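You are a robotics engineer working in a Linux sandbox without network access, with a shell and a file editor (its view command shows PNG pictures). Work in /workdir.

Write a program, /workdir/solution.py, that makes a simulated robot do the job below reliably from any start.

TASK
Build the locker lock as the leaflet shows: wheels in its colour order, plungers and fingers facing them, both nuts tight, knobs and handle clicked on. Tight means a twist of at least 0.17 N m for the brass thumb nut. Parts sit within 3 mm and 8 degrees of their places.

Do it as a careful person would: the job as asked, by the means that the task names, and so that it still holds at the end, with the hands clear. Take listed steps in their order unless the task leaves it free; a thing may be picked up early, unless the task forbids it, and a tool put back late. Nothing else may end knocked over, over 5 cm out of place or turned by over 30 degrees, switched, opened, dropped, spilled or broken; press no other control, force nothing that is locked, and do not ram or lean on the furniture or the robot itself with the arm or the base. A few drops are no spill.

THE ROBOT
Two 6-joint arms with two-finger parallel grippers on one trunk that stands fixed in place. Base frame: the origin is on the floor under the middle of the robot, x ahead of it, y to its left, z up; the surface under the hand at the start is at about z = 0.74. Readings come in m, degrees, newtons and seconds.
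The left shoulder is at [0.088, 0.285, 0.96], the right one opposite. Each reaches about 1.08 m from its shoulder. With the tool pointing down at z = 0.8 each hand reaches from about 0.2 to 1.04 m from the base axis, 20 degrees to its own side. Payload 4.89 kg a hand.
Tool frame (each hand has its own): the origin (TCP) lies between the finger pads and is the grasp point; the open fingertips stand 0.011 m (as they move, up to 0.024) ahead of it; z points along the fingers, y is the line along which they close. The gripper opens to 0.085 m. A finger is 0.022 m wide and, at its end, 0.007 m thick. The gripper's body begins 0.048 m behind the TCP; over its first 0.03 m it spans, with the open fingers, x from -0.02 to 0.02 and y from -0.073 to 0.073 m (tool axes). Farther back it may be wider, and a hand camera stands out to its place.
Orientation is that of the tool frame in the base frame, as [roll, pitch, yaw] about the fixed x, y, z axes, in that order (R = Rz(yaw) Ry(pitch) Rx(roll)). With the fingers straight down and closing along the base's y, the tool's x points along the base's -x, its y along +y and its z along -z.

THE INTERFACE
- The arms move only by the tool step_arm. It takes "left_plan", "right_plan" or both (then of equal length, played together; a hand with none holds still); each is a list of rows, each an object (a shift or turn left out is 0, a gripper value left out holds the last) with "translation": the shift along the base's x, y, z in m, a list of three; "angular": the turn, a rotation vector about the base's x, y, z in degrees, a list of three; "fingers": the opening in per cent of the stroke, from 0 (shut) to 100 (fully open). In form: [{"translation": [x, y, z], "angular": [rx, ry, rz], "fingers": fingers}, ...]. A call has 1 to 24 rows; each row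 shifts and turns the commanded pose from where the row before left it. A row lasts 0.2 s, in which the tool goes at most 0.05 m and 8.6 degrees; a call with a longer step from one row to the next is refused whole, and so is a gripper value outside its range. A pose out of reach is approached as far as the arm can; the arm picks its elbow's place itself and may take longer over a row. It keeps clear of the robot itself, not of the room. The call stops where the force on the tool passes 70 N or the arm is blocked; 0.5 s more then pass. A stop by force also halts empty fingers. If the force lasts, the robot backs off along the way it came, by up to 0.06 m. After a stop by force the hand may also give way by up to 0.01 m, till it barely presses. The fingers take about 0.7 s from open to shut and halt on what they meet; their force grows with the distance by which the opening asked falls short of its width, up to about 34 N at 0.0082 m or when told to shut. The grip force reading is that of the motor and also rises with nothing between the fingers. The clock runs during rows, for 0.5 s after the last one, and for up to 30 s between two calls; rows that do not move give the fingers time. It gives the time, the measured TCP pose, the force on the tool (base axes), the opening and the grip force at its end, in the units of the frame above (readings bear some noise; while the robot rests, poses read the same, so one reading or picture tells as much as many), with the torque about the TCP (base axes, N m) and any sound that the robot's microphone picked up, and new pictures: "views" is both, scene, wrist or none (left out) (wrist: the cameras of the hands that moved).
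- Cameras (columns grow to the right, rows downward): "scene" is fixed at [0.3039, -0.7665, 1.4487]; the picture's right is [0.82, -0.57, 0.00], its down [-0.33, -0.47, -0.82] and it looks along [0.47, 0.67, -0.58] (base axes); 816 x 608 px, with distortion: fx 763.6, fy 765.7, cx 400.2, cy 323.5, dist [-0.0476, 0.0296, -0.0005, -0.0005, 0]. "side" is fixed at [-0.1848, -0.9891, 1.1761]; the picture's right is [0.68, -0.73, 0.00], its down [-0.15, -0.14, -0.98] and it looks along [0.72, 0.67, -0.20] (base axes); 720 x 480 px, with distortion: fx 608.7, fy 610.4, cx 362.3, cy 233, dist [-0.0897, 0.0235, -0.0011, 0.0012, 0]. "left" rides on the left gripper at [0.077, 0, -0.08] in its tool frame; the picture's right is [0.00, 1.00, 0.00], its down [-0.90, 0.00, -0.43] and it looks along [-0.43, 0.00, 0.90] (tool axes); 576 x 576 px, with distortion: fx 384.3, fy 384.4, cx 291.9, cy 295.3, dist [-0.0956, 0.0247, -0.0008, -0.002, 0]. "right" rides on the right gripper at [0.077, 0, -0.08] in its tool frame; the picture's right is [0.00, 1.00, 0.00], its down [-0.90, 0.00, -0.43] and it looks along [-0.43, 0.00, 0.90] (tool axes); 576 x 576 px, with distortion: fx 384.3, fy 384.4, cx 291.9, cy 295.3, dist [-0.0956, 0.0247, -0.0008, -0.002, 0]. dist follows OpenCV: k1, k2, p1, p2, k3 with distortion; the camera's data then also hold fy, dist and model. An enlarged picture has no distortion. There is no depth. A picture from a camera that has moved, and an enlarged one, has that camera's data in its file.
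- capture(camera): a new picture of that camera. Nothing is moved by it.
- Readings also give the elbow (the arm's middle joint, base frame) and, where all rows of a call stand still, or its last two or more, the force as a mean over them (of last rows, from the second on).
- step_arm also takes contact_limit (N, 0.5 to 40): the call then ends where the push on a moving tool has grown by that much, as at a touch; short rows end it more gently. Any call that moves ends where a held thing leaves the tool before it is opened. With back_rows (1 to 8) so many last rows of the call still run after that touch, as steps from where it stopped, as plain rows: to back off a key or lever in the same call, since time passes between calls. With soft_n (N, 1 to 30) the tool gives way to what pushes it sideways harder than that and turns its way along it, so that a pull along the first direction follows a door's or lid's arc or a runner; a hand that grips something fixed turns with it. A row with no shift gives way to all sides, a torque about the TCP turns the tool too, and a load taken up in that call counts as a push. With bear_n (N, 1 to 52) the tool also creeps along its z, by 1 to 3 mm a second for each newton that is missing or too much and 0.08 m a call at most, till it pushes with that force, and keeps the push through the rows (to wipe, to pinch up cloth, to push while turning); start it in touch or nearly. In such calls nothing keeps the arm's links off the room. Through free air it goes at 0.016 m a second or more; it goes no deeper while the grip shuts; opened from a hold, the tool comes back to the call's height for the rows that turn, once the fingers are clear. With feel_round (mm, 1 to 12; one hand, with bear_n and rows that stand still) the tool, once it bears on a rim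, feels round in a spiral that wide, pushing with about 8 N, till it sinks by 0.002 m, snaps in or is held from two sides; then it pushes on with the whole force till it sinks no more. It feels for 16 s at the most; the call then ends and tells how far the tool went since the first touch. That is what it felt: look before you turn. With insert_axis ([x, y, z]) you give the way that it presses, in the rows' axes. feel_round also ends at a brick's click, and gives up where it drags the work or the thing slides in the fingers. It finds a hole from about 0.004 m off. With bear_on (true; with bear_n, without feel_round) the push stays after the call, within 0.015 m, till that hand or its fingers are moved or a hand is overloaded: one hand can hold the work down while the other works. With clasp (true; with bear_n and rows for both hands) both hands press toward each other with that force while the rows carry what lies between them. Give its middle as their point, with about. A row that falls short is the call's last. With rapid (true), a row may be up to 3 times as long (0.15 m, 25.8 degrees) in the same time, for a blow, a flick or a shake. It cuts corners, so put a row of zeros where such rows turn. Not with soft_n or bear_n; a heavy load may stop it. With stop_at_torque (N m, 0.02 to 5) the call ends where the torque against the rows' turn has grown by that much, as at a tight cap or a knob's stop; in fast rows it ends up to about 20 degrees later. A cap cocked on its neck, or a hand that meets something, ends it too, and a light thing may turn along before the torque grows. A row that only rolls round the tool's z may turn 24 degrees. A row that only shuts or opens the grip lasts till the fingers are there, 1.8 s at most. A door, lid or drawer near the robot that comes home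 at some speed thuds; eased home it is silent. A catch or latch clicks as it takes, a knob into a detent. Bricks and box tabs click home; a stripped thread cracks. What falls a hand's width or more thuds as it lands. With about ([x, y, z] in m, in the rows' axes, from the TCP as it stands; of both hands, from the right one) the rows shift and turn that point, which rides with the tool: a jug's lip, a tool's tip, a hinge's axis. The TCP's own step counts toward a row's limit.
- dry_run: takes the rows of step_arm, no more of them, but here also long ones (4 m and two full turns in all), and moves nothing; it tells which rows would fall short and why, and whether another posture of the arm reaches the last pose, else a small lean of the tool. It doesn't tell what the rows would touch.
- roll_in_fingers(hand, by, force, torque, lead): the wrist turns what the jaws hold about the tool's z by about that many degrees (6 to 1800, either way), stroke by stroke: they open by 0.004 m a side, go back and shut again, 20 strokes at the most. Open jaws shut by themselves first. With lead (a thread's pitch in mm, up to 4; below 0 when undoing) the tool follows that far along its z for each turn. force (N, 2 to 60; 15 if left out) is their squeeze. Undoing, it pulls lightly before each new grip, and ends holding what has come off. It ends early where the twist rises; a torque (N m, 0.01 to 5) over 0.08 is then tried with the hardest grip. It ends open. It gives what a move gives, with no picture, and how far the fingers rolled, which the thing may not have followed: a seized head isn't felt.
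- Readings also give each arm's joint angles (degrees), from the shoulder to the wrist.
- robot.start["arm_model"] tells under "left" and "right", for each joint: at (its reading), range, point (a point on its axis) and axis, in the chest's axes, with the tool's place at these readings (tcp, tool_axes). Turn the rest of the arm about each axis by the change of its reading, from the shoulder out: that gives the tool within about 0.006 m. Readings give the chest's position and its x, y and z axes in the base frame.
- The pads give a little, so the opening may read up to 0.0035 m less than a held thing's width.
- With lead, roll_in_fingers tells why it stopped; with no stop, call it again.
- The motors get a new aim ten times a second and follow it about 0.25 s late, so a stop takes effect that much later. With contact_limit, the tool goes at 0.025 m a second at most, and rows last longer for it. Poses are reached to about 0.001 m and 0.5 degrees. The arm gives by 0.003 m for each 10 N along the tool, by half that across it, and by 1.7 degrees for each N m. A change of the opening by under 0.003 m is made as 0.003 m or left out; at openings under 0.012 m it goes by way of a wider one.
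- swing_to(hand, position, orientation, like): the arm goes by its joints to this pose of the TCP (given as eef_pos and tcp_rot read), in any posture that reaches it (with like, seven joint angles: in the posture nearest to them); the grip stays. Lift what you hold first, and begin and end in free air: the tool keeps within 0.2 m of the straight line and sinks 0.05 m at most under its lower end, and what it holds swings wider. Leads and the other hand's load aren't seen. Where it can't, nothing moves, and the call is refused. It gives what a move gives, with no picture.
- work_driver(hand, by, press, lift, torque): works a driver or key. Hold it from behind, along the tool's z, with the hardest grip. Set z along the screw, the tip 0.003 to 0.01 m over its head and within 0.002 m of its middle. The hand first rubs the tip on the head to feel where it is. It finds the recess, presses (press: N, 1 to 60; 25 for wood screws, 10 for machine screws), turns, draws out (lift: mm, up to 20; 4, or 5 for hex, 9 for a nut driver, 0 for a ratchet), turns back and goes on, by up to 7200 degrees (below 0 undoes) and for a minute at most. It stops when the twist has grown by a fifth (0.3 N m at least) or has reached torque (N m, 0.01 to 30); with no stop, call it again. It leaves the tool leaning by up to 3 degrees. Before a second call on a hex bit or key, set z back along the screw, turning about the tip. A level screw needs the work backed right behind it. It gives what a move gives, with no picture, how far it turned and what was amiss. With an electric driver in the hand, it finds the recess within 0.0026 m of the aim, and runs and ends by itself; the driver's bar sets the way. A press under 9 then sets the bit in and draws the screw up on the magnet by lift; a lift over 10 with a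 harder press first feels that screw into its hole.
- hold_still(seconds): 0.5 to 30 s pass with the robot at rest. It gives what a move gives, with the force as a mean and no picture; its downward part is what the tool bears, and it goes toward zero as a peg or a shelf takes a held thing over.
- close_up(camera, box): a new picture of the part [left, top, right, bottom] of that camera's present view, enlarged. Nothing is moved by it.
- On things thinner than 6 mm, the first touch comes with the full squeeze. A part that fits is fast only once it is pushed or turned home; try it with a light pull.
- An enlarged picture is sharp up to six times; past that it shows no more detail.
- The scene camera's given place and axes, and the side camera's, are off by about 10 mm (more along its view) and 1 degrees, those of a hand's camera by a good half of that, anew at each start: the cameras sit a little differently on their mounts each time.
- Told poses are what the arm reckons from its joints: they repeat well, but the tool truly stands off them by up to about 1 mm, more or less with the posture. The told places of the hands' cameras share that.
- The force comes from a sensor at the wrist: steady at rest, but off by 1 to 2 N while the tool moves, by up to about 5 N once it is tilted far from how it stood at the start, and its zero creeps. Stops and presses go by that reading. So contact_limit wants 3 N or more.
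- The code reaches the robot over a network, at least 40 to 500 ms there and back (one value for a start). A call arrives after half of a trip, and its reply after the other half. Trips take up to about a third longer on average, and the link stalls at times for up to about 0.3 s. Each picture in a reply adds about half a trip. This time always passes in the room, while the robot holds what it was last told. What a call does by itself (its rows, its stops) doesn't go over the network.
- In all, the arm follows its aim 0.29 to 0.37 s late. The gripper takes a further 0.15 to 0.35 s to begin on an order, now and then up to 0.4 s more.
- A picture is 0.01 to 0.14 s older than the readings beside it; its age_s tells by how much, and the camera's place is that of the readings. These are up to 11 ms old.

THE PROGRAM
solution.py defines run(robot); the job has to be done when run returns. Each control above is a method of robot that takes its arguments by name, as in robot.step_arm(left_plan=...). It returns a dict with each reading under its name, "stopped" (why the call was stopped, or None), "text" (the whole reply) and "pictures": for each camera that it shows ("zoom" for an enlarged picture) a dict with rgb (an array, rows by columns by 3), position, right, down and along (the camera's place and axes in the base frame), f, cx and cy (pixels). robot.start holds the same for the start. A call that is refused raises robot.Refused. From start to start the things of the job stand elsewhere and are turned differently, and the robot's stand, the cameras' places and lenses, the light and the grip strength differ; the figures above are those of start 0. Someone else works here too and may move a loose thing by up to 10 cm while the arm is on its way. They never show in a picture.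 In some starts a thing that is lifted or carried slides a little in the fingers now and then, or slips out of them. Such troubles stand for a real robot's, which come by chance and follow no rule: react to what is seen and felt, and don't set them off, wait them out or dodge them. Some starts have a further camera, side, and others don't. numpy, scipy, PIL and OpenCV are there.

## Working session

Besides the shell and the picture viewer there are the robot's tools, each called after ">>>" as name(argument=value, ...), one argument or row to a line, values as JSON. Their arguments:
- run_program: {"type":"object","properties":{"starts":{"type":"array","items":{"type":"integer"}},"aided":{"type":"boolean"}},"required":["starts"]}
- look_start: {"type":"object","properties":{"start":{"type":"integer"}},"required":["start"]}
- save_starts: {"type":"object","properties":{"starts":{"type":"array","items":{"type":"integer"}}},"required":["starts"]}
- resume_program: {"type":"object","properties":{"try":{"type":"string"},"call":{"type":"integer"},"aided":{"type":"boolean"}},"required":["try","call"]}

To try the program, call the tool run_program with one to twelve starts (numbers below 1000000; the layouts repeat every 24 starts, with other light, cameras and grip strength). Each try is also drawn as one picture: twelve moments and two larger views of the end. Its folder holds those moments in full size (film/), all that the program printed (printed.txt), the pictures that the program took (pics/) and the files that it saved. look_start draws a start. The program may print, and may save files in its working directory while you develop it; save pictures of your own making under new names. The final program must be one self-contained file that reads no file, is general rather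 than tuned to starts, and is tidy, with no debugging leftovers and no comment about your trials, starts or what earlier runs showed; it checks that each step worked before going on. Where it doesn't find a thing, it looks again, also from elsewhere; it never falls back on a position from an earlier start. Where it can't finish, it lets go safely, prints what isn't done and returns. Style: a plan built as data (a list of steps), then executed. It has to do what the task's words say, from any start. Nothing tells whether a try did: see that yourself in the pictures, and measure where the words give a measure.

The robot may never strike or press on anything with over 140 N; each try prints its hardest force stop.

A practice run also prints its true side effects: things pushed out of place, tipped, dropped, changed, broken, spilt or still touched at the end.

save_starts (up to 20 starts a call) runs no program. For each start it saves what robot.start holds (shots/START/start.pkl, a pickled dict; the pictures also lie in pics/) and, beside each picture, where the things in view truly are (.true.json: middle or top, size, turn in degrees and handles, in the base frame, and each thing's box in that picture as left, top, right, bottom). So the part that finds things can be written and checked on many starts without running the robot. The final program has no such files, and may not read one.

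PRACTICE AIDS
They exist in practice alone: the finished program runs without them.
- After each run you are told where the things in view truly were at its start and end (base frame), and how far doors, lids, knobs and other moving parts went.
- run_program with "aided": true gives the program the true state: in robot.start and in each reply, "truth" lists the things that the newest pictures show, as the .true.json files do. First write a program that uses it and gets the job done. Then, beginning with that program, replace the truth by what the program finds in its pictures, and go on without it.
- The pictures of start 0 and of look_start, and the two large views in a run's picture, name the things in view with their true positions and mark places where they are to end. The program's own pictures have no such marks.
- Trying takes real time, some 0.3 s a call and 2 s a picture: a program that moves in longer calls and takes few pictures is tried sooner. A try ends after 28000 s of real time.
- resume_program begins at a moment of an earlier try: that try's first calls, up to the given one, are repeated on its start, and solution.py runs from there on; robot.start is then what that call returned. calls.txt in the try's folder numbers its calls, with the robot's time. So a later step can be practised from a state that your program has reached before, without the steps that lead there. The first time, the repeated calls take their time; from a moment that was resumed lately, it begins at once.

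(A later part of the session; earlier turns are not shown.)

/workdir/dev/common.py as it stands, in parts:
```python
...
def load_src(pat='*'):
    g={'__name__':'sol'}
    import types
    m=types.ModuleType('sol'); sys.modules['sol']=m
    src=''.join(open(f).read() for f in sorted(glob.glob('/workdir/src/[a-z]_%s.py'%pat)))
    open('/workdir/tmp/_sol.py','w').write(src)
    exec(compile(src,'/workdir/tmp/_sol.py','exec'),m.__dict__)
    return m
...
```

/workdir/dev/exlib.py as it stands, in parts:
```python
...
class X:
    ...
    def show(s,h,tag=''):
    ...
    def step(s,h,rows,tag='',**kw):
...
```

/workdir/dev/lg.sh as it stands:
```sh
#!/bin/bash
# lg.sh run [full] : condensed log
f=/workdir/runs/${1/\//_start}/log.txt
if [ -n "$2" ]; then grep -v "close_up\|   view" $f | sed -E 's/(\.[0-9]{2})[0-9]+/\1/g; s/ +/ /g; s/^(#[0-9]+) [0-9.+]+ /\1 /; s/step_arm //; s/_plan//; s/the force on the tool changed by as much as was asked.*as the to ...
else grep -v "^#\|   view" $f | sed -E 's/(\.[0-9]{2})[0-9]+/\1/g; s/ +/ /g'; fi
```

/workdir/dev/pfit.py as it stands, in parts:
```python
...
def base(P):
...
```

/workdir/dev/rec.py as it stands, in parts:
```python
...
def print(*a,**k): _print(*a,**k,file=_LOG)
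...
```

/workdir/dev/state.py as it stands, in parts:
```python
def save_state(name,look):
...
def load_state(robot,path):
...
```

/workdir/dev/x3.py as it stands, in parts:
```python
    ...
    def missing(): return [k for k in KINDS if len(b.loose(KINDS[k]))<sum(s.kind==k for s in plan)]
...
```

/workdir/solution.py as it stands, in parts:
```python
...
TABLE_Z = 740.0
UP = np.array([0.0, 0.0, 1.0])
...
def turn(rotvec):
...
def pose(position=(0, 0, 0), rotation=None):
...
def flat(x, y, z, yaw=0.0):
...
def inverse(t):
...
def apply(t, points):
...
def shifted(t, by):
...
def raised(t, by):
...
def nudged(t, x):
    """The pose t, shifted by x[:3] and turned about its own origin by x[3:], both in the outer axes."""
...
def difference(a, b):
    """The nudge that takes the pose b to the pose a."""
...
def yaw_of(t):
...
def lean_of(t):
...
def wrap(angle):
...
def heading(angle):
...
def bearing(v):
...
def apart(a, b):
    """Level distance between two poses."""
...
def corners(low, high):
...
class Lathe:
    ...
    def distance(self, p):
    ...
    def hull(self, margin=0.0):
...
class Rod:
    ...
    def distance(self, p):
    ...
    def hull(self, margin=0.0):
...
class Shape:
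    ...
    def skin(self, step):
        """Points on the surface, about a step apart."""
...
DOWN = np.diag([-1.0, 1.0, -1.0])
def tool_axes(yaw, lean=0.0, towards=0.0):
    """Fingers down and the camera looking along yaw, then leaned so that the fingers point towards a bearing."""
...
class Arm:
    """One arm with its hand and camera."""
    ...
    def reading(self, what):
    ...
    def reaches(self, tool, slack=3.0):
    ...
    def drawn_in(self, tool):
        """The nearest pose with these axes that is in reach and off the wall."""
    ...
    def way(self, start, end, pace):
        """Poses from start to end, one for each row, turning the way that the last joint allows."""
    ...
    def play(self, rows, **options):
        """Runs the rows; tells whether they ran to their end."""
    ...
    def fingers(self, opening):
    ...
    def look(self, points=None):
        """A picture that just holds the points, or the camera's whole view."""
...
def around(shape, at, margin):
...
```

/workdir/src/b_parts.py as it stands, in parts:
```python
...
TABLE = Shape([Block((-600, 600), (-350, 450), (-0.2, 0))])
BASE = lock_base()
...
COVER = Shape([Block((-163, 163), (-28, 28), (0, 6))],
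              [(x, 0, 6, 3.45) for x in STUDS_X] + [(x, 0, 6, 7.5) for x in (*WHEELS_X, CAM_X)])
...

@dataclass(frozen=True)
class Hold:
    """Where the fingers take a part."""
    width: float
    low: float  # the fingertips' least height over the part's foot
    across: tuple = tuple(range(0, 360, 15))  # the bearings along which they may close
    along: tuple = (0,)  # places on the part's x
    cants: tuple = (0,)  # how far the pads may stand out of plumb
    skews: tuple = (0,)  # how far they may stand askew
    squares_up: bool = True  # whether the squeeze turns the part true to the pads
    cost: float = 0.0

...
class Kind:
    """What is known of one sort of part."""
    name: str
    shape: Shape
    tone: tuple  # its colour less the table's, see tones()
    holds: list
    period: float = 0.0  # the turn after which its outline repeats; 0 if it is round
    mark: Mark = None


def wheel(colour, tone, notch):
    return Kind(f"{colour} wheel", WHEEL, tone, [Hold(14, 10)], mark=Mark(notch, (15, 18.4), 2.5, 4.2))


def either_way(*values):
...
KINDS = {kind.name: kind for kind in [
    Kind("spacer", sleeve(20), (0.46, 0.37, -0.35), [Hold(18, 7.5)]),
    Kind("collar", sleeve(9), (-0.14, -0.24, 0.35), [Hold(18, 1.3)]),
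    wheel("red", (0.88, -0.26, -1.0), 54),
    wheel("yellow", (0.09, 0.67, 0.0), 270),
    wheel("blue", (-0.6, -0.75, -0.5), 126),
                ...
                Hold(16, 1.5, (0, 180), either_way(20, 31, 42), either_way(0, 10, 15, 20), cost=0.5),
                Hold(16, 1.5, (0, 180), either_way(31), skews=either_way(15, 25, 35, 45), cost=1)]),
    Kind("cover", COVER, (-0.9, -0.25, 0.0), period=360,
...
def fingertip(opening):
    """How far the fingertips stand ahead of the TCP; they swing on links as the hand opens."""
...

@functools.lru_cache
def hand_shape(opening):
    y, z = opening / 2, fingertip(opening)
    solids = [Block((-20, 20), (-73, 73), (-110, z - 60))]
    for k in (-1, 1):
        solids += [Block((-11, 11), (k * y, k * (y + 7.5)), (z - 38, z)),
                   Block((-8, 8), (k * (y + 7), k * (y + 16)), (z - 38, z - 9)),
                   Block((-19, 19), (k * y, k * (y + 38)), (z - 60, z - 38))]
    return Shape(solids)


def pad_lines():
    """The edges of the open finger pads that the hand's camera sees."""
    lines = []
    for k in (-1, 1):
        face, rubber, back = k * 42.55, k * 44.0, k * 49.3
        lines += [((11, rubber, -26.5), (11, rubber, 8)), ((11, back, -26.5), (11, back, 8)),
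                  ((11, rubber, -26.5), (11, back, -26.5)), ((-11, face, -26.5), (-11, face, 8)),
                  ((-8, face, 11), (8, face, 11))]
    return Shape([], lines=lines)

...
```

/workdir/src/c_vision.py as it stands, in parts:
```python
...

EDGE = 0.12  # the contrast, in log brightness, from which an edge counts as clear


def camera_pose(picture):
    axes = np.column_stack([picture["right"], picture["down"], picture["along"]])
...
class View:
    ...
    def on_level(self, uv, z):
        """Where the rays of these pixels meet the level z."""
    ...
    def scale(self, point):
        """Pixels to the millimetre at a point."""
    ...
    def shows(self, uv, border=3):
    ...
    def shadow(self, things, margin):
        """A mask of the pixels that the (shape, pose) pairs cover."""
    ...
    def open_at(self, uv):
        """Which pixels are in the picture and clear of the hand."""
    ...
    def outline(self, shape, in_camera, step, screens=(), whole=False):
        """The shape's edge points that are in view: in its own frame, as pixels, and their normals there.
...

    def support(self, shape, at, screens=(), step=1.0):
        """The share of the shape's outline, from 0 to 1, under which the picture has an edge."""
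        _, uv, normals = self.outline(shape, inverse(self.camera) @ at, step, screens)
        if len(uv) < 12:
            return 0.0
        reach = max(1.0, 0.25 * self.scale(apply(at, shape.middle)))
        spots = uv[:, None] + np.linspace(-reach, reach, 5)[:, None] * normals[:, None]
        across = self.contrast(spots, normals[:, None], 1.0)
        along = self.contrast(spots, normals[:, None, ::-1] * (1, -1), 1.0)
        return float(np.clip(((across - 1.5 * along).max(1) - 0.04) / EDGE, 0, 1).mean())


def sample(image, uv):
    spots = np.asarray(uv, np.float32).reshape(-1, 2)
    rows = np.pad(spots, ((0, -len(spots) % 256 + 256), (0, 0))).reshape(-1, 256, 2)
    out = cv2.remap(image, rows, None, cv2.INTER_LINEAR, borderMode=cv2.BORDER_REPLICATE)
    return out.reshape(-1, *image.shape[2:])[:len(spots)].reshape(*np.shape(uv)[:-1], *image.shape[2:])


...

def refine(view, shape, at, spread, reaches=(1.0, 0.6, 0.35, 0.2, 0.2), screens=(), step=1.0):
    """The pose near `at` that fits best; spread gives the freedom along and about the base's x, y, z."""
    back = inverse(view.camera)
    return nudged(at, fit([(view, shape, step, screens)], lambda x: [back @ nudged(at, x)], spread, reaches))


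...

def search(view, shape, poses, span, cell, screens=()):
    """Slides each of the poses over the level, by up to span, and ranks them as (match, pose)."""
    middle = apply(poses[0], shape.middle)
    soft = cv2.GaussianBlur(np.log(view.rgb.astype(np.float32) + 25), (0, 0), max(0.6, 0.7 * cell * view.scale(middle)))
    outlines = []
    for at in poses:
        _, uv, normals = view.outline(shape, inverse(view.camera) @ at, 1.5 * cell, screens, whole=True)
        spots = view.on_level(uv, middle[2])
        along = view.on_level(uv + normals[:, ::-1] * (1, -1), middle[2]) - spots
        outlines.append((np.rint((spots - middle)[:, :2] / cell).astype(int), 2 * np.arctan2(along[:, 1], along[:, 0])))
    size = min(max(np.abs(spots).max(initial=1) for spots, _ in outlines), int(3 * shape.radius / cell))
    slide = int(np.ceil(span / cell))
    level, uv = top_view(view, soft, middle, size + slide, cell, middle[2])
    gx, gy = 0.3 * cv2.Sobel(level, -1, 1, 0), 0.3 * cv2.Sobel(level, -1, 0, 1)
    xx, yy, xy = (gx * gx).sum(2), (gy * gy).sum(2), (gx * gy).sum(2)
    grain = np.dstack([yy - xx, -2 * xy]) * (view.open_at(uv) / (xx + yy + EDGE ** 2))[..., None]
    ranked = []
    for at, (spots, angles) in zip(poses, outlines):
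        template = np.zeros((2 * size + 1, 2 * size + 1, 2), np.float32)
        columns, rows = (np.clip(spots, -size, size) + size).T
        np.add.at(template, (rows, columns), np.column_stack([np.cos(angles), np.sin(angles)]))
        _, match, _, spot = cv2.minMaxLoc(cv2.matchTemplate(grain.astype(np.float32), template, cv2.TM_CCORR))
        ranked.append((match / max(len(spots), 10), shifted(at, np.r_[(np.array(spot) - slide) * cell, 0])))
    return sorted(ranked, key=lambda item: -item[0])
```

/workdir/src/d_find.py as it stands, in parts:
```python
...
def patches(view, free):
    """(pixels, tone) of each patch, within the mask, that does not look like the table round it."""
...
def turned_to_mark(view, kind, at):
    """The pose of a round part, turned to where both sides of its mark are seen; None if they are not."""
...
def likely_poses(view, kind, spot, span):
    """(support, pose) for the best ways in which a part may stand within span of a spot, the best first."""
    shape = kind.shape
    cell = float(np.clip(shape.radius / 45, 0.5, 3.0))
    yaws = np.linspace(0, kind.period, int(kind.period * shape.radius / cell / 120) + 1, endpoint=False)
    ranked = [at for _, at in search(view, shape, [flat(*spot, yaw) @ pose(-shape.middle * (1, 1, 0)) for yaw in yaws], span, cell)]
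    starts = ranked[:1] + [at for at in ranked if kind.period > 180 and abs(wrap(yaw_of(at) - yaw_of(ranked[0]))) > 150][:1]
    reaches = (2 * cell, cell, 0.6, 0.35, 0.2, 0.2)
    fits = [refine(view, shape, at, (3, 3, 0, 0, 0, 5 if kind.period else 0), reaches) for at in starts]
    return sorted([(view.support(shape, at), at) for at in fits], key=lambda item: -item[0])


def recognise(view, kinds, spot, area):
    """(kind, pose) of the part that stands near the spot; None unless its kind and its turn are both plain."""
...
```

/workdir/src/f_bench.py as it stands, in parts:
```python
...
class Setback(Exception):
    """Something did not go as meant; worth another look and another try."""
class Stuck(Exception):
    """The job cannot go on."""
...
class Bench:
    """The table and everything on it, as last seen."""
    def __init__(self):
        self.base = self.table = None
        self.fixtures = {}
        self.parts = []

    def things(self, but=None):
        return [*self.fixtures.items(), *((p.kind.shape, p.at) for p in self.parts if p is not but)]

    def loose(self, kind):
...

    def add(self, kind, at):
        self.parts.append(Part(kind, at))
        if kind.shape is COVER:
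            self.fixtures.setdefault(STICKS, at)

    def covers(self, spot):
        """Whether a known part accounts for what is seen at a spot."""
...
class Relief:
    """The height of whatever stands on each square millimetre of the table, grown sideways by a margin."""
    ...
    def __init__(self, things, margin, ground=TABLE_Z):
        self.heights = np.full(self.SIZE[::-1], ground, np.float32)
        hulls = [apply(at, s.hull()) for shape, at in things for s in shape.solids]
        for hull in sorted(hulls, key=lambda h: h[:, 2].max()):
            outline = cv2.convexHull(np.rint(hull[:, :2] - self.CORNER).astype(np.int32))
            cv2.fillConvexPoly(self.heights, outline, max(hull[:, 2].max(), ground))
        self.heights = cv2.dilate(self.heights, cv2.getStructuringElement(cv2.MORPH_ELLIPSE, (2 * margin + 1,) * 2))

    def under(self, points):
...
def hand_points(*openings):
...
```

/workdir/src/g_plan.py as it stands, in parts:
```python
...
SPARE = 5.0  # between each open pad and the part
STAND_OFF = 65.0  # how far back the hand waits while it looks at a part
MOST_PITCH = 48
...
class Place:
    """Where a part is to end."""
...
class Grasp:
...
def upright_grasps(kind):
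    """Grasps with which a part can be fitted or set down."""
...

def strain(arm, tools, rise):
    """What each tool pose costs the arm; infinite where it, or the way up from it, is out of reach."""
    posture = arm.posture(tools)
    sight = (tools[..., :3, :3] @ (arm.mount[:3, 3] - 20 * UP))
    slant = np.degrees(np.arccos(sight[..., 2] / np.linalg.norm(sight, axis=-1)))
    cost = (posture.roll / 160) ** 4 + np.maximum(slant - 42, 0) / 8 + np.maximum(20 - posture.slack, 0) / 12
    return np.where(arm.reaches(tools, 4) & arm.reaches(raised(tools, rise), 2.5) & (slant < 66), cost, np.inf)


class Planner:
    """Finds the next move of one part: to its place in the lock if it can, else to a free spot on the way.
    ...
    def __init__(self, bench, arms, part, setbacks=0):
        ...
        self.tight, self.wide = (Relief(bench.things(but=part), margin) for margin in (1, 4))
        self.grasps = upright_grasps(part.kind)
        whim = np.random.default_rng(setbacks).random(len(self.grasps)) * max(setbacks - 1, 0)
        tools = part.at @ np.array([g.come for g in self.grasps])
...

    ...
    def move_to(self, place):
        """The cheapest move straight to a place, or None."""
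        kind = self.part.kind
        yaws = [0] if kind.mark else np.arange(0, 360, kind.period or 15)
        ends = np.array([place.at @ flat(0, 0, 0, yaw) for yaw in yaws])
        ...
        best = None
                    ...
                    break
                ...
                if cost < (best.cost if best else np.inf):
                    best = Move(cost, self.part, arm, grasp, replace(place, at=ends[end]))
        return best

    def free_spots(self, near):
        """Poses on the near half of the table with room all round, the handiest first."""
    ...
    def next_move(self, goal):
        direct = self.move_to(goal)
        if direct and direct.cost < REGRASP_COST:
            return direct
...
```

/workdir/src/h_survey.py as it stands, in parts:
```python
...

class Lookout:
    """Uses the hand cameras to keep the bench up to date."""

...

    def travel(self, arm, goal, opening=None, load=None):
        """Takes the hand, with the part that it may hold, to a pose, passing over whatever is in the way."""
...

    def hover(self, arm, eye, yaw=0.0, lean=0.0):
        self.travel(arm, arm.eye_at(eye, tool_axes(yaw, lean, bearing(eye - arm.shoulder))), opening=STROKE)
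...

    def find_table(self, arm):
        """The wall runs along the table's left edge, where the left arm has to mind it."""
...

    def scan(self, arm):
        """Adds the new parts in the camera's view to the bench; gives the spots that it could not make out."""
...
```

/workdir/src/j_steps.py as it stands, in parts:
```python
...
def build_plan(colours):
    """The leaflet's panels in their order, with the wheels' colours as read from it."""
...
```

```bash
cd /workdir && python3 - <<'EOF'
def sub(p,a,b):
    p='/workdir/src/'+p; s=open(p).read(); assert a in s,(p,a); open(p,'w').write(s.replace(a,b))
sub('b_parts.py','either_way(31), skews','either_way(27, 35), skews')
sub('c_vision.py','''def refine(view, shape, at, spread, reaches=(1.0, 0.6, 0.35, 0.2, 0.2), screens=(), step=1.0):
    """The pose near `at` that fits best; spread gives the freedom along and about the base's x, y, z."""
    back = inverse(view.camera)
    return nudged(at, fit([(view, shape, step, screens)], lambda x: [back @ nudged(at, x)], spread, reaches))
''','''def refine(views, shape, at, spread, reaches=FINE, screens=(), step=1.0):
    """The pose near `at` that fits the views best; spread gives the freedom along and about the base's x, y, z."""
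    backs = [inverse(view.camera) for view in views]
    sights = [(view, shape, step, screens) for view in views]
    return nudged(at, fit(sights, lambda x: backs @ nudged(at, x), spread, reaches))
''')
sub('c_vision.py','''counts as clear
''','''counts as clear
FINE = (1.0, 0.6, 0.35, 0.2, 0.2)  # how far to look for edges, round by round
COARSE = (3.0, 2.0, 2.0, 1.4, 1.0, *FINE)
''')
sub('c_vision.py','''def search(view, shape, poses, span, cell, screens=()):
    """Slides each of the poses over the level, by up to span, and ranks them as (match, pose)."""''','''def search(view, shape, poses, span, cell, known=()):
    """Slides each of the poses over the level, by up to span, and ranks them as (match, pose).

    The edges of the known (shape, pose) pairs do not count.
    """''')
sub('c_vision.py','1.5 * cell, screens, whole=True)','1.5 * cell, whole=True)')
sub('c_vision.py','''    grain = np.dstack([yy - xx, -2 * xy]) * (view.open_at(uv) / (xx + yy + EDGE ** 2))[..., None]
''','''    counts = view.open_at(uv) & (sample(view.drawing(known, 1.3 * cell * view.scale(middle)), uv) == 0)
    grain = np.dstack([yy - xx, -2 * xy]) * (counts / (xx + yy + EDGE ** 2))[..., None]
''')
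sub('c_vision.py','''    def support(self, shape,''','''    def drawing(self, things, radius):
        """A mask of the pixels within a radius of the edges that the (shape, pose) pairs show."""
        mask = np.zeros(self.rgb.shape[:2], np.uint8)
        for n, (shape, at) in enumerate(things):
            _, uv, _ = self.outline(shape, inverse(self.camera) @ at, 0.6, things[:n] + things[n + 1:])
            mask[tuple(np.rint(uv).astype(int).T[::-1])] = 1
        return cv2.dilate(mask, disc(int(np.ceil(radius))))

    def support(self, shape,''')
sub('c_vision.py','''def sample(image, uv):''','''def disc(radius):
    return cv2.getStructuringElement(cv2.MORPH_ELLIPSE, (2 * radius + 1,) * 2)


def sample(image, uv):''')
sub('f_bench.py','cv2.getStructuringElement(cv2.MORPH_ELLIPSE, (2 * margin + 1,) * 2))','disc(margin))')
sub('d_find.py','fits = [refine(view, shape','fits = [refine([view], shape')
sub('f_bench.py','''        self.parts = []

''','''        self.parts = []
        self.wanted = []  # the kind of each part that the lock needs

''')
sub('f_bench.py','''    def add(self, kind, at):''','''    def missing(self):
        return {kind for kind in self.wanted if sum(p.kind is kind for p in self.parts) < self.wanted.count(kind)}

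    def add(self, kind, at):''')
open('/workdir/src/d_find.py','a').write('''

def fallen_poses(kind, middle):
    """The ways in which a part may stand, lean or lie with its middle at a point."""
    shape = kind.shape
    if not kind.period:
        leans = [(lean, 0) for lean in (30, 60, 90, 115)]
    elif shape.radius < 50:
        leans = list(itertools.product((40, 90), range(0, int(kind.period), 45)))
    else:
        leans = [(18, 0), (9, 90), (18, 180), (9, 270)]
    return [pose(middle, turn(yaw * UP) @ turn(lean * heading(axis))) @ pose(-shape.middle) for lean, axis in [(0, 0), *leans]
            for yaw in np.arange(0, 360 if lean else kind.period or 1, np.clip(300 / shape.radius, 2.5, 15))]


def locate(views, kind, middle, span, known):
    """The pose of a part that lies anyhow within span of a point, among known things; None if the views show none."""
    shape, best = kind.shape, (0.55, None)
    for view in views:
        for match, at in search(view, shape, fallen_poses(kind, middle), span, float(np.clip(shape.radius / 35, 0.8, 3)), known)[:8]:
            at = refine([view], shape, at, (20, 20, 20, 15, 15, 15), COARSE[:6], step=1.5)
            at = refine(views, shape, at, (9, 9, 9, 15, 15, 15), COARSE, step=1.5)
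            supports = sorted(v.support(shape, at, known) for v in views)
            print("     try", round(match, 2), at[:3, 3], round(lean_of(at)), np.array(supports))  #D
            score = np.mean(supports[1:])
            new = all(np.linalg.norm(apply(at - other, shape.middle)) > 6 for s, other in known if s is shape)
            if score > best[0] and new and apply(at, shape.hull())[:, 2].min() > TABLE_Z - 3:
                best = score, at
    at = best[1]
    if at is not None and kind.mark:
        at = next((turned for turned in (turned_to_mark(v, kind, at) for v in views) if turned is not None), at)
    return at
''')
s=open('/workdir/src/h_survey.py').read()
a=s.index('    def travel('); b=s.index('    def hover(')
s=s[:a]+'''    def detour(self, arm, start, goal, load):
        """The tool's poses at the bends of a way on which its load stays over bare table for as long as it can."""
        clutter = Relief(self.bench.things(but=load), int(min(load.kind.shape.radius, 30)) + 10)
        middle = apply(inverse(start), load.middle)
        first, last = apply(start, middle) * (1, 1, 0), apply(goal, middle) * (1, 1, 0)
        bends = np.array([first, *((x, y * arm.side, 0) for x in range(580, 1000, 35) for y in range(-200, 560, 35))])
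        gates = np.array([last, *(last + 115 * heading(np.arange(0, 360, 15)))])

        def cost(a, b):
            cluttered = clutter.under(a + np.linspace(0, 1, 60).reshape(-1, 1, 1, 1) * (b - a)) > TABLE_Z
            length = np.linalg.norm(b - a, axis=-1)
            return length * (1 + 10 * cluttered.mean(0)) + 30 * (length > 0)

        costs = cost(first, bends[:, None]) + cost(bends[:, None], gates) + cost(gates, last)
        bend, gate = np.unravel_index(costs.argmin(), costs.shape)
        spots = np.array([first, bends[bend], gates[gate]])
        gone = np.cumsum(np.linalg.norm(np.diff(spots, axis=0), axis=1))
        turns = [start, *arm.way(start, goal, 10)]
        level = min(apply(t, middle)[2] for t in (start, goal)) * UP
        return [arm.drawn_in(pose(spot + level, turns[round((len(turns) - 1) * length / (gone[-1] + 1e-6))][:3, :3]) @ pose(-middle))
                for spot, length, chosen in zip(spots[1:], gone, (bend, gate)) if chosen]

    def travel(self, arm, goal, opening=None, load=None):
        """Takes the hand, with the part that it may hold, to a pose, passing over whatever is or may be in the way."""
        for other in self.arms:
            if other is not arm and goal is not arm.rest and apart(other.tool, other.rest) > 20:
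                self.travel(other, other.rest)
        start = arm.aim
        points, bends = hand_points(round(arm.opening), round(opening or arm.opening)), [start, goal]
        if load:
            points = np.vstack([points, apply(inverse(start) @ load.at, load.kind.shape.skin(4))])
            bends[1:1] = self.detour(arm, start, goal, load)
        relief, poses = Relief(self.bench.things(but=load), 14, TABLE_Z + 21), []
        for leg in zip(bends, bends[1:]):
            level = min(t[2, 3] for t in leg)
            for _ in range(5):
                ends = [arm.drawn_in(raised(t, max(0.0, level - t[2, 3]))) for t in leg]
                lack = CLEARANCE - min(relief.room(t, points) for t in [ends[0], *arm.way(*ends, 10)])
                if lack <= 0:
                    break
                level = max(level + lack + 0.5, min(level + 2 * lack, max(t[2, 3] for t in leg)))
            poses += [ends[0], ends[0], ends[1], ends[1]]
        if not arm.move(*poses, goal, opening=opening, pace=30 if load else 46):
            raise Setback(f"the {arm.name} arm was stopped on its way: {arm.reply['stopped']}")

'''+s[b:]
s=s.replace('''class Lookout:''','''CLEARANCE = 11.0


class Lookout:''')
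s=s.replace('refine(view, ','refine([view], ')
import re
s=re.sub(r'(\n +print\(.*)',r'\1  #D',s)
a=s.index('    def scan(')
s=s[:a]+'''    def strangers(self, view):
        """The patches on the table that look like parts and are none of the known ones, the largest first."""
        on_table = cv2.erode(view.shadow([(TABLE, self.bench.table)], 0), np.ones((15, 15))) > 0
        free = on_table & (view.shadow([(view.hand, view.tool), *self.bench.things()], 4) == 0)
        for uv, tone in sorted(patches(view, free), key=lambda patch: -len(patch[0])):
            points = view.on_level(uv, TABLE_Z + 10)
            spot = (points.min(0) + points.max(0)) / 2
            area = len(uv) / view.scale(spot) ** 2
            kinds = [k for k in KINDS.values() if np.linalg.norm((tone - k.tone) * (1, 1, 0.35)) < 0.32]
            if area > 70 and kinds and sample(view.shadow(self.bench.things(), 5), uv).mean() < 0.5:
                margin = 45 if KINDS["cam"] in kinds and abs(tone[2]) < 0.7 and area < 700 else 16
                plain = view.shows(uv).all() and apart(pose(spot), view.camera) < 1.2 * (view.camera[2, 3] - TABLE_Z)
                yield Stranger(spot, np.ptp(points, axis=0) / 2 + (margin, margin, 14), area, kinds, plain)

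    def scan(self, arm):
        """Adds the new parts in the camera's view to the bench; gives the strangers that it could not make out."""
        unclear = []
        for s in self.strangers(arm.look()):
            found = s.plain and recognise(arm.look(corners(s.spot - s.reach, s.spot + s.reach)), s.kinds, s.spot, s.area)
            print("  patch", s.spot[:2], round(s.area), found and (found[0].name, found[1][:2, 3], round(yaw_of(found[1]))))  #D
            if not found:
                unclear.append(s)
            elif not self.bench.covers(apply(found[1], found[0].shape.middle)):
                self.bench.add(*found)
        return unclear

    def stand_over(self, spot, aside=0.0, height=260.0):
        """Brings the nearer arm's camera over a spot, aside of the arm's line by an angle; gives that arm."""
        arm = min(self.arms, key=lambda a: np.linalg.norm(spot - a.shoulder))
        yaw = bearing(spot - arm.shoulder) + aside * arm.side
        self.hover(arm, spot - 0.35 * height * heading(yaw) + height * UP, yaw, lean=8.0)
        return arm

    def survey(self):
        """Scans the whole table, then the unclear spots while parts are missing; gives what stays unclear."""
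        unclear = []
        for arm in sorted(self.arms, key=lambda a: -apart(a.tool, a.rest)):
            for x, y, yaw, lean in ((110, -80, 0, 15), (125, -255, 0, 0), (370, -260, 10, 0), (370, -80, 10, 15)):
                self.hover(arm, apply(self.bench.table, (-x * arm.side, y, 360)), yaw * arm.side, lean)
                unclear += self.scan(arm)
        for aside, s in itertools.product((55, -40), unclear):
            if self.bench.missing() & set(s.kinds) and not self.bench.covers(s.spot):
                self.scan(self.stand_over(s.spot, aside))
        return [s for s in unclear if not self.bench.covers(s.spot)]

    def examine(self, kind, spot, span):
        """Looks from three sides for a part that lies anyhow near a spot; tells whether it is there."""
        reach = np.array([span, span, 10]) + kind.shape.radius * np.array([1, 1, 0.3])
        height = max(200.0, 2 * kind.shape.radius)
        views = [self.stand_over(spot, aside, height).look(corners(spot - reach, spot + reach)) for aside in (-90, 0, 90)]
        at = locate(views, kind, spot, span, self.bench.things())
        print("  examine", kind.name, spot, None if at is None else (at[:3, 3], lean_of(at)))  #D
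        if at is not None:
            if kind.reversible and lean_of(at) > 90:
                at = at @ pose(kind.shape.high[2] * UP, DOWN)
            if lean_of(at) < 5 and abs(at[2, 3] - TABLE_Z) < 2.5:
                at = flat(*at[:2, 3], TABLE_Z, yaw_of(at))
            self.bench.add(kind, at)
        return at is not None

    def examine_all(self, kind, strangers, near, radius):
        """Examines the likely strangers and the base, as far as they are within a radius of a point."""
        spots = [(s.spot, 10 + kind.shape.radius) for s in strangers if kind in s.kinds]
        spots.sort(key=lambda item: np.linalg.norm(item[0] - near))
        spots += sorted([(apply(self.bench.base, (x, 0, 36)), 70) for x in (-120, 0, 120)], key=lambda item: np.linalg.norm(item[0] - near))
        done = []
        for spot, span in spots:
            if np.linalg.norm((spot - near)[:2]) < radius and all(np.linalg.norm(spot - other) > 15 for other in done):
                if self.examine(kind, spot, span):
                    return True
                done.append(spot)
        return False

    def seek(self, kind, near):
        """Looks for a part round where it was last seen, then everywhere."""
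        near = np.r_[near[:2], TABLE_Z]
        strangers = [s for aside in (0, 70) for s in self.strangers(self.stand_over(near, aside, 330).look())]
        if not self.examine_all(kind, strangers, near, 220):
            strangers = self.survey()
            if kind in self.bench.missing():
                self.examine_all(kind, strangers, near, np.inf)

    def confirm(self, arm, part):
        """Corrects a loose part's pose from close by; tells whether it is still there."""
        kind, was, others = part.kind, part.at, self.bench.things(but=part)
        view = arm.look(around(kind.shape, was, 12))
        if lean_of(was) < 0.01:
            fits = likely_poses(view, kind, np.r_[part.middle[:2], was[2, 3]], 8)
            at = max(fits, key=lambda item: item[0] - abs(wrap(yaw_of(item[1]) - yaw_of(was))) / 4000)[1]
            period = kind.period or 1e-6
            at = at @ flat(0, 0, 0, period * round(wrap(yaw_of(was) - yaw_of(at)) / period))
        else:
            at = refine([view], kind.shape, was, (2, 2, 0, 0, 0, 0), COARSE[2:], others)
        marked = turned_to_mark(view, kind, at) if kind.mark else None
        part.at = at if marked is None else marked
        print("  confirm", kind.name, view.support(kind.shape, at, others), difference(part.at, was), marked is not None)  #D
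        return view.support(kind.shape, at, others) > 0.5
'''
s=s.replace('''class Lookout:''','''@dataclass
class Stranger:
    """A patch on the table that is not yet accounted for."""
    spot: np.ndarray
    reach: np.ndarray  # half the size of a box that holds the whole thing
    area: float
    kinds: list  # what its colour allows it to be
    plain: bool  # whether it is seen whole and steeply enough to tell


class Lookout:''')
open('/workdir/src/h_survey.py','w').write(s)
sub('b_parts.py','''    mark: Mark = None
''','''    mark: Mark = None

    @property
    def reversible(self):
        """Whether it fits either way up."""
        return not self.period and not self.mark
''')
sub('g_plan.py','''def strain(''','''@functools.lru_cache
def righting_grasps(kind):
    """Grasps near the top of a part that has fallen over; they leave it just over the table, leaning too little to fall again."""
    grasps, shape = [], kind.shape
    waist = max(shape.high[2] - 5, shape.middle[2])
    steady = np.degrees(np.arctan2(shape.solids[0].high[:2].min(), shape.middle[2])) - 9
    pitches = either_way(*range(24, int(MOST_PITCH + steady), 6))
    for hold, pitch, (aside, back) in itertools.product(kind.holds, pitches, ((8, 3), (6, 5), (3, 7))):
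        grip = DOWN @ (-aside * np.sign(pitch), 0, back - fingertip(hold.width))
        come, leave = (pose(waist * UP, turn((0, p, 0))) @ pose(grip, DOWN) for p in (pitch, np.clip(pitch, -MOST_PITCH, MOST_PITCH)))
        points = np.vstack([hand_shape(hold.width).hull(), apply(inverse(come), shape.solids[0].hull())])
        leave = raised(leave, 2 - apply(leave, points)[:, 2].min())
        for across, along in itertools.product(hold.across, hold.along):
            spot = flat(along, 0, 0, across)
            if hand_shape(hold.width + 3).distance(apply(inverse(spot @ come), shape.skin(3))).min() > 0.5:
                grasps.append(Grasp(spot @ come, spot @ come, spot @ leave, hold.width, hold.width + 2 * SPARE, abs(pitch) / 12 + aside / 2))
    return grasps


def strain(''')
sub('g_plan.py','''        self.grasps = upright_grasps(part.kind)
''','''        self.fallen = lean_of(part.at) > 45
        self.grasps = righting_grasps(part.kind) if self.fallen else upright_grasps(part.kind)
''')
sub('g_plan.py','yaws = [0] if kind.mark else np.arange(0, 360, kind.period or 15)','yaws = np.arange(0, 360, 30 if self.fallen else 15 if kind.reversible else kind.period or 360)')
sub('g_plan.py','replace(place, at=ends[end]))','replace(place, at=tools[end, index] @ inverse(grasp.held)))')
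sub('g_plan.py','''        direct = self.move_to(goal)
''','''        if self.fallen:
            return next(filter(None, (self.move_to(Place(spot)) for spot in self.free_spots(self.part.at))), None)
        direct = self.move_to(goal)
''')
sub('g_plan.py',"& (slant < 66), cost, np.inf)","& (slant < 67) & (lean_of(tools) > 127), cost, np.inf)")
EOF
cat > src/i_work.py <<'EOF'


# ---------------------------------------------------------------- moving one part

NUT_TORQUE = 0.26  # N m; 0.17 counts as tight
THREAD_LEAD = 1.0


class Handling:
    """One move of one part, from the last look at it till the hand is clear again."""

    def __init__(self, lookout, move):
        self.lookout, self.bench = lookout, lookout.bench
        self.arm, self.part, self.grasp, self.place = move.arm, move.part, move.grasp, move.place
        self.kind, self.shape = move.part.kind, move.part.kind.shape
        self.grip = inverse(move.grasp.come)  # the part's pose in the tool's frame
        self.on_level = (1.5, 1.5, 0, 0, 0, 3 if self.kind.period else 0)
        self.in_sight = True  # whether the part is known to be where the bench has it

    def tool_for(self, at, over=0.0):
        return raised(at, over) @ inverse(self.grip)

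    def height(self):
        """How far the part still is over its place."""
        return (self.arm.tool @ self.grip - self.place.at)[2, 3]

    def holding(self):
        return not self.in_sight and self.arm.opening > 4 and self.arm.reading("finger_force") > 10

    def run(self):
        """Makes the move. After a setback the hand is left empty and clear, and a part that is not in sight is off the bench."""
        try:
            self.approach()
            origin = Place(self.part.at, fall=10)
            self.take()
            try:
                self.deliver()
            except Setback:
                if self.holding():
                    self.place = origin
                    self.deliver()
                raise
        except Setback:
            if not self.in_sight:
                self.withdraw()
                self.bench.parts.remove(self.part)
            raise

    def approach(self):
        arm, part, was = self.arm, self.part, self.part.at
        self.lookout.travel(arm, arm.drawn_in(self.tool_for(was) @ pose(-STAND_OFF * UP)), opening=self.grasp.opening)
        self.in_sight = self.lookout.confirm(arm, part)
        if not self.in_sight or apart(part.at, was) > 5 or np.linalg.norm(difference(part.at, was)[3:]) > 10:
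            raise Setback(f"the {self.kind.name} is not as it was last seen")

    def close_on(self, tool):
        self.in_sight = False
        if not self.arm.move(tool @ pose(-40 * UP), tool @ pose(-2 * UP), tool, pace=5, idle=2, contact_limit=6):
            if np.linalg.norm((self.arm.tool - tool)[:3, 3]) > 1.5:
                raise Setback(f"the fingers met something on their way to the {self.kind.name}")
            self.arm.move(raised(self.arm.tool, 0.8))
        self.arm.fingers(0)
        if not -5 < self.arm.opening - self.grasp.width < 5:
            raise Setback(f"the fingers shut to {self.arm.opening:.0f} mm on the {self.kind.name}")

    def take(self):
        """Grips the part and, while it still stands on a known level, measures how it sits in the fingers."""
        arm, part = self.arm, self.part
        self.close_on(self.tool_for(part.at))
        view = arm.look(around(self.shape, part.at, 4))
        aside = view.tool[:3, 1] * (1, 1, 0)
        centred = shifted(part.at, aside * (aside @ (view.tool @ self.grip - part.at)[:3, 3]))
        squared = centred @ self.grasp.come @ inverse(self.grasp.held)
        fits = [refine([view], self.shape, centred, self.on_level)]
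        if not np.allclose(squared, centred):
            fits.append(refine([view], self.shape, squared, self.on_level, COARSE))
        at = max(fits, key=lambda at: view.support(self.shape, at))
        marked = turned_to_mark(view, self.kind, at) if self.kind.mark else None
        part.at = marked if marked is not None and abs(difference(marked, at)[5]) < 12 else at
        print("  taken", arm.opening, view.support(self.shape, part.at), difference(part.at, centred), marked is not None)  #D
        self.grip = inverse(view.tool) @ part.at
        if not arm.move(raised(arm.aim, 15), pace=5, idle=0, contact_limit=15):
            raise Setback(f"the {self.kind.name} did not come up")

    def deliver(self):
        for _ in range(3):
            self.carry()
            if self.lower():
                break
        else:
            raise Setback(f"the {self.kind.name} does not go down to its place")
        if self.place.finish == "screw":
            self.screw()
        elif self.place.finish == "click":
            self.click()
        self.let_go()
        if self.place.finish in ("seat", None):
            self.inspect()
        self.part.fitted = bool(self.place.finish)

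    def has_slid(self):
        """Looks at the part in the fingers; if it sits otherwise than was thought, takes that over and says so."""
        view = self.arm.look(around(self.shape, self.arm.tool @ self.grip, 8))
        was = view.tool @ self.grip
        before = view.support(self.shape, refine([view], self.shape, was, self.on_level, FINE[2:]))
        starts = [was, view.tool @ inverse(self.grasp.held)]
        if before < 0.6:
            pads = view.tool @ pose(15 * UP)
            starts += [pads @ pose((x, 0, z), turn((0, pitch, 0))) @ inverse(pads) @ was
                       for x, z, pitch in itertools.product((-4, 0, 4), (0, 6), (-12, 0, 12))]
        fits = [refine([view], self.shape, at, (4, 4, 4, 8, 8, 8), COARSE) for at in starts]
        after, at = max(((view.support(self.shape, at), at) for at in fits), key=lambda item: item[0])
        print("  held", self.arm.opening, before, after, difference(at, was))  #D
        if max(before, after) < 0.45:
            raise Setback(f"the {self.kind.name} is not seen in the fingers")
        if after > before + 0.1:
            self.grip = inverse(view.tool) @ at
        return after > before + 0.1

    def carry(self):
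        """Brings the part over its place."""
        arm, part, place = self.arm, self.part, self.place
        try:
            for _ in range(3):
                part.at = arm.aim @ self.grip
                if place.finish and not arm.reaches(self.tool_for(place.at, place.depth), 0.5):
                    raise Setback(f"the {self.kind.name} cannot be fitted as it is held now")
                self.lookout.travel(arm, arm.drawn_in(self.tool_for(place.at, place.depth + CLEARANCE)), load=part)
                if not self.holding():
                    raise Setback(f"the {self.kind.name} slipped out of the fingers")
                if not self.has_slid():
                    break
        finally:
            part.at = arm.tool @ self.grip
        if place.finish == "seat" and self.shape is not COVER:
            self.lookout.true_arm(arm)

    def lower(self):
        """Lets the part down by touch, feeling round if it catches; tells whether it got to its place."""
        arm, place = self.arm, self.place
        room = Relief(self.bench.things(but=self.part), 1).room(self.tool_for(place.at), hand_points(round(arm.opening), round(arm.opening) + 6))
        rest = place.proud + (np.clip(2 - room, 0, place.fall) if room < 0 else 0)
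        if arm.move(*(self.tool_for(place.at, place.depth + gap) for gap in (7, 2)), pace=5, idle=2, contact_limit=7):
            print("  aimed", difference(arm.tool @ self.grip, place.at))  #D
        stalls = 0
        while stalls < 3 and self.holding():
            before = self.height()
            arm.move(self.tool_for(place.at, rest - 1), pace=2.5, contact_limit=7 + 3 * stalls)
            print("  lowered", difference(arm.tool @ self.grip, place.at), arm.force)  #D
            if self.height() < rest + 1.5:
                return self.holding()
            stalls += before - self.height() < 1
            if stalls == 2 and place.finish:
                arm.play([{}] * 2, bear_n=8, feel_round=3, insert_axis=[0, 0, -1])
                print("  felt", difference(arm.tool @ self.grip, place.at))  #D
                place.at = shifted(place.at, (arm.tool @ self.grip - place.at)[:3, 3] * (1, 1, 0) * (before - self.height() > 1.5))
        return False

    def screw(self):
        """Runs the nut down and tightens it, with the tool on the stud's axis."""
        arm, place = self.arm, self.place
        on_axis = pose(np.r_[place.at[:2, 3], self.height() + (place.at @ self.grasp.held)[2, 3]], tool_axes(yaw_of(arm.tool[:3, :3] @ DOWN)))
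        if np.linalg.norm(difference(on_axis, arm.tool)) > 2:
            arm.fingers(self.grasp.opening)
            arm.move(on_axis, pace=2, contact_limit=6)
        for _ in range(6):
            tight = arm.screw(1800, NUT_TORQUE, THREAD_LEAD)
            view = arm.look(around(self.shape, place.at, 10))
            gap = max(np.arange(0, place.proud + 2, 0.5), key=lambda gap: view.support(
                self.shape, refine([view], self.shape, raised(place.at, gap), self.on_level, FINE[3:])) - gap / 100)
            print("  screwed", tight, gap, self.height())  #D
            if tight and gap < 2.2:
                return
            if tight:
                arm.screw(-200, NUT_TORQUE, -THREAD_LEAD)
        raise Stuck("a nut does not run down tight")

    def click(self):
        """Presses the part home till it is heard to snap or withstands a light pull."""
        arm = self.arm
        for push in (24, 32, 40):
            arm.move(raised(arm.tool, -push), pace=2, contact_limit=push)
            heard = arm.reply.get("heard", "")
            print("  pressed", heard, self.height(), arm.force)  #D
            arm.lag = np.zeros(6)
            if "snap" in heard or "click" in heard or not arm.move(raised(arm.tool, 8), pace=1, contact_limit=4):
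                return
        raise Setback(f"the {self.kind.name} does not click on")

    def let_go(self):
        arm = self.arm
        arm.move(raised(arm.tool, 0.3), idle=0)
        arm.fingers(max(self.grasp.width + 6, arm.opening))
        self.part.at = self.place.at
        arm.move(arm.aim @ pose(-25 * UP), arm.drawn_in(arm.aim @ pose(-STAND_OFF * UP)), pace=14)

    def inspect(self):
        """Checks that the part stands where it was left, and turns a wheel true if the fingers left it otherwise."""
        arm, part, others = self.arm, self.part, self.bench.things(but=self.part)
        view = arm.look(around(self.shape, part.at, 10))
        at = refine([view], self.shape, part.at, self.on_level, screens=others)
        print("  left", difference(at, part.at), view.support(self.shape, at, others))  #D
        if view.support(self.shape, at, others) < 0.5 or apart(at, part.at) > 2:
            raise Setback(f"the {self.kind.name} is not where it was left")
        marked = turned_to_mark(view, self.kind, at) if self.kind.mark and self.place.finish else None
        if marked is not None:
            print("  mark", difference(marked, part.at)[5])  #D
        if marked is not None and 3.5 < abs(difference(marked, part.at)[5]) < 20:
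            tool = self.tool_for(at)
            self.close_on(tool)
            arm.move(at @ inverse(marked) @ tool, contact_limit=10)
            self.let_go()
        self.in_sight = True

    def withdraw(self):
        """Sets down whatever the hand still holds, right where it is, and backs away."""
        arm = self.arm
        if self.holding():
            arm.move(raised(arm.tool, TABLE_Z + 10 - arm.tool[2, 3]), pace=4, contact_limit=6)
            arm.move(raised(arm.tool, 0.5), idle=0)
            arm.fingers(arm.opening + 8)
        arm.move(arm.drawn_in(arm.tool @ pose(-40 * UP)), pace=10)
EOF
python3 - <<'EOF'
def sub(p,a,b):
    p='/workdir/src/'+p; s=open(p).read(); assert a in s,(p,a); open(p,'w').write(s.replace(a,b))
sub('h_survey.py','''    def find_table(''','''    def true_arm(self, arm):
        """Corrects the arm's reckoning in its present posture by a look at the base."""
        view, screens = arm.look(), [(p.kind.shape, p.at) for p in self.bench.parts]
        seen = refine([view], BASE, self.bench.base, (3, 3, 0, 0, 0, 0), COARSE[2:], screens, 1.5)
        print("  base", difference(seen, self.bench.base)[:2], view.support(BASE, seen, screens))  #D
        if view.support(BASE, seen, screens) > 0.6:
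            arm.offset = arm.offset + 0.7 * (self.bench.base - seen)[:3, 3]

    def find_table(''')
sub('i_work.py','''        if arm.move(*(self.tool_for(place.at, place.depth + gap) for gap in (7, 2)), pace=5, idle=2, contact_limit=7):
            print(''','''        arm.move(*(self.tool_for(place.at, place.depth + gap) for gap in (7, 2)), pace=5, idle=2, contact_limit=7)
        print(''')
sub('i_work.py','''        if marked is not None:
            print("  mark", difference(marked, part.at)[5])  #D
''','''        print("  mark", marked is not None and difference(marked, part.at)[5])  #D
''')
open('/workdir/src/j_steps.py','a').write('''

class Job:
    """Looks the table over and then carries the plan out, step by step."""

    def __init__(self, robot):
        self.arms = [Arm(robot, "left"), Arm(robot, "right")]
        self.bench = Bench()
        self.lookout = Lookout(self.bench, self.arms)

    def prepare(self):
        """Gives the plan."""
        lookout, (left, right) = self.lookout, self.arms
        for action, arm in ((lookout.find_base, right), (lookout.calibrate, right), (lookout.calibrate, left),
                            (lookout.find_table, left), (lookout.read_leaflet, left)):
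            self.insist(lambda setbacks: action(arm), 3)
        plan = build_plan(lookout.colours)
        self.bench.wanted = [KINDS[step.kind] for step in plan]
        self.insist(lambda setbacks: lookout.survey(), 3)
        return plan

    @staticmethod
    def insist(action, tries):
        for setbacks in range(tries):
            try:
                return action(setbacks)
            except Setback as setback:
                print("SETBACK", setback)  #D
                why = setback
        raise Stuck(why)

    def fit(self, step, setbacks):
        """Moves a part of the step's kind till one is fitted."""
        bench, kind = self.bench, KINDS[step.kind]
        goal = Place(bench.base @ pose(step.seat), step.depth, step.lean, step.fall, step.proud, step.finish)
        if not bench.loose(kind):
            self.lookout.seek(kind, goal.at[:3, 3])
        for _ in range(4):
            moves = list(filter(None, (Planner(bench, self.arms, part, setbacks).next_move(goal) for part in bench.loose(kind))))
            if not moves:
                raise Stuck(f"no {kind.name} " + ("can be gripped" if bench.loose(kind) else "is to be found"))
            move = min(moves, key=lambda m: m.cost + apart(m.part.at, goal.at) / 200)
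            print("MOVE", kind.name, move.arm.name, move.cost, move.place.finish, 180 - lean_of(move.grasp.come), move.grasp.opening)  #D
            try:
                Handling(self.lookout, move).run()
            except Setback:
                if kind in bench.missing():
                    self.lookout.seek(kind, move.part.middle)
                raise
            if move.part.fitted:
                return
        raise Setback(f"the {kind.name} does not get nearer to its place")

    def stand_clear(self):
        for arm in self.arms:
            self.insist(lambda setbacks: self.lookout.travel(arm, arm.rest), 3)


def run(robot):
    job, plan = Job(robot), None
    try:
        plan = job.prepare()
        while plan:
            job.insist(functools.partial(job.fit, plan[0]), 10)
            plan.pop(0)
            save_state("s%d" % (20 - len(plan)), job.lookout)  #D
    except (Stuck, robot.Refused) as why:
        undone = "the whole lock" if plan is None else ", ".join(step.kind for step in plan)
        print(f"Stopped because {why}. Not done: {undone}.")
    job.stand_clear()
''')
EOF
cat > dev/build.sh <<'EOF'
#!/bin/bash
# build.sh [extra.py ...] : dev build with recorder ; build.sh final : plain
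cd /workdir
if [ "$1" = final ]; then cat src/[a-z]_*.py | grep -v '#D$' > solution.py; else cat src/[a-z]_*.py dev/state.py "$@" dev/rec.py > solution.py; fi
python3 -m py_compile solution.py && wc -l solution.py
EOF
dev/build.sh final; python3 -m pyflakes solution.py 2>&1 | head; dev/build.sh
```

```text
1659 solution.py
python3.13: No module named pyflakes
1734 solution.py
```

```bash
cd /workdir && cat > dev/res.sh <<'EOF'
#!/bin/bash
# res.sh run n "steps python list" [extra.py]: build a resume program from runs/<run>/s<n>.pkl
cd /workdir
f=/workdir/runs/${1/\//_start}/s$2.pkl
cat > tmp/res.py <<PY

def _init(self,robot):
    self.lookout=load_state(robot,'$f'); self.arms=self.lookout.arms; self.bench=self.lookout.bench
def _prep(self):
    plan=build_plan(self.lookout.colours); self.bench.wanted=[KINDS[s.kind] for s in plan]
    return [plan[i] for i in $3]
Job.__init__=_init; Job.prepare=_prep
PY
dev/build.sh tmp/res.py $4; python3 -c "import pickle;print('call',pickle.load(open('$f','rb'))['call'])"
EOF
chmod +x dev/res.sh; dev/res.sh 008/0 0 "[0,8,12]"
```

```text
1741 solution.py
call 71
```

>>> resume_program(
  try="008_start0",
  call=71,
  aided=true,
)

```text
start 0: the program ran to its end; ended at 237 s after 67 calls; force stops 0; side effects: none; picture: runs/014_start0/film.png
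truly, at the start (base frame, m): white collar middle [0.735, 0.241, 0.744], turned -50.0 degrees; red code wheel middle [0.962, 0.026, 0.755], turned -15.0 degrees; green click spring middle [0.578, 0.215, 0.749], turned -82.0 degrees; white collar middle [0.882, 0.288, 0.744], turned 13.0 degrees; yellow code wheel middle [0.932, 0.471, 0.755], turned 73.0 degrees; green click spring middle [0.678, 0.145, 0.749], turned -75.0 degrees; white collar middle [0.786, 0.337, 0.744], turned 170.0 degrees; blue code wheel middle [0.977, 0.115, 0.755], turned 93.0 degrees; green click spring middle [1.0, 0.205, 0.749], turned -115.0 degrees; brass fence bar middle [1.036, 0.368, 0.747], turned 110.0 degrees; steel latch cam middle [0.846, -0.479, 0.76], turned 4.0 degrees; orange spacer middle [0.669, 0.051, 0.75], turned -67.0 degrees; orange spacer middle [0.618, -0.216, 0.75], turned 5.0 degrees; teal lock cover middle [0.958, -0.205, 0.757], turned -104.0 degrees; black number knob middle [0.717, -0.023, 0.75], turned 3.0 degrees; black number knob middle [0.612, -0.09, 0.75], turned -93.0 degrees
truly, at the end (base frame, m): white collar middle [0.735, 0.241, 0.744], turned -50.0 degrees; red code wheel middle [0.962, 0.026, 0.755], turned -15.0 degrees; green click spring middle [0.578, 0.215, 0.749], turned -82.0 degrees; white collar middle [0.882, 0.288, 0.744], turned 13.0 degrees; yellow code wheel middle [0.932, 0.471, 0.755], turned 73.0 degrees; green click spring middle [0.881, 0.128, 0.771], turned -91.0 degrees; white collar middle [0.786, 0.337, 0.744], turned 170.0 degrees; blue code wheel middle [0.977, 0.115, 0.755], turned 93.0 degrees; green click spring middle [1.0, 0.205, 0.749], turned -115.0 degrees; brass fence bar middle [0.819, 0.066, 0.769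], turned -90.0 degrees; steel latch cam middle [0.846, -0.479, 0.76], turned 4.0 degrees; orange spacer middle [0.85, 0.177, 0.772], turned -69.0 degrees; orange spacer middle [0.618, -0.216, 0.75], turned 5.0 degrees; teal lock cover middle [0.958, -0.205, 0.757], turned -104.0 degrees; black number knob middle [0.717, -0.023, 0.75], turned 3.0 degrees; black number knob middle [0.612, -0.09, 0.75], turned -93.0 degrees
```

```bash
cd /workdir; dev/lg.sh 014/0 | cut -c1-200
```

```text
MOVE spacer left 5.40e-06 seat 0.0 28.0
 confirm spacer 0.99 [-0.15 0.14 0. 0. 0. 0. ] False
 taken 17.8 0.89 [ 0.36 -0.03 0. 0. 0. 0. ] False
 held 17.8 0.93 0.93 [ 0.29 -0.11 -0.26 -0.13 -0.36 -0. ]
 base [-0.07 0.29] 0.86
 aimed [ 0.32 -0.2 39.93 0.2 -0.18 -0.04]
 lowered [ 0.3 -0.35 0.23 0.1 -0.15 -0.04] [ 0.1 -0.4 2.6]
 left [ 0.35 -0.29 0. 0. 0. 0. ] 0.94
 mark False
MOVE click spring left 0.00 seat 0.0 26.0
 confirm click spring 0.85 [ 0.09 0.05 0. 0. 0. -0.15] False
 taken 15.9 0.75 [-0.71 0.44 0. 0. 0. 1.29] False
 held 15.9 0.74 0.84 [ 3.77 -0.65 -4.09 -0.52 -1.67 -1.51]
 base [ 0.08 -0.04] 0.89
 aimed [-0.39 -0.22 7.85 -0.24 0.2 -0.14]
 lowered [ 0.32 0.25 -0.15 0.25 -0.01 0.35] [-1.2 2.2 2.9]
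 left [ 0.43 -0.02 0. 0. 0. 0.07] 0.96
 mark False
MOVE fence left 11.94 None 20.51 26.0
 confirm fence 0.90 [-0.78 -0.07 0. 0. 0. 0. ] False
 taken 15.9 0.91 [ 0.26 1.78 3.58 3.34 -9.43 -0.58] False
 held 15.9 0.59 0.96 [-1.19 0.55 -6.2 -4.37 4.5 0.17]
 held 15.9 0.95 0.92 [ 1.38 -0.01 -0.45 0.36 -5.76 -0.01]
 aimed [ 0.16 0.13 22.12 -0.17 -0.24 0. ]
 lowered [ 0.16 0.05 0.21 0.03 -0.23 0. ] [ 1.2 -0.5 1.3]
 left [ 0.91 -0.07 0. -0. 0. -0.07] 0.94
 mark False
MOVE fence right 0.85 seat 0.0 26.0
 confirm fence 0.89 [ 0.46 0.2 0. 0. -0. -0.12] False
 taken 15.9 0.93 [ 0.06 -0.09 0. 0. 0. 0.15] False
 held 15.9 0.94 0.94 [ 0.31 -0.02 0.03 -0.12 -1.39 0.01]
 base [-0.49 0.08] 0.86
 aimed [ 0.58 0.11 17.73 -0.08 -0.03 0.03]
 lowered [-0.13 0.72 0.2 0.12 0.17 0.03] [-3.9 1.5 2. ]
 left [ 0.04 -0.43 0. 0. 0. -0.07] 0.93
 mark False
```

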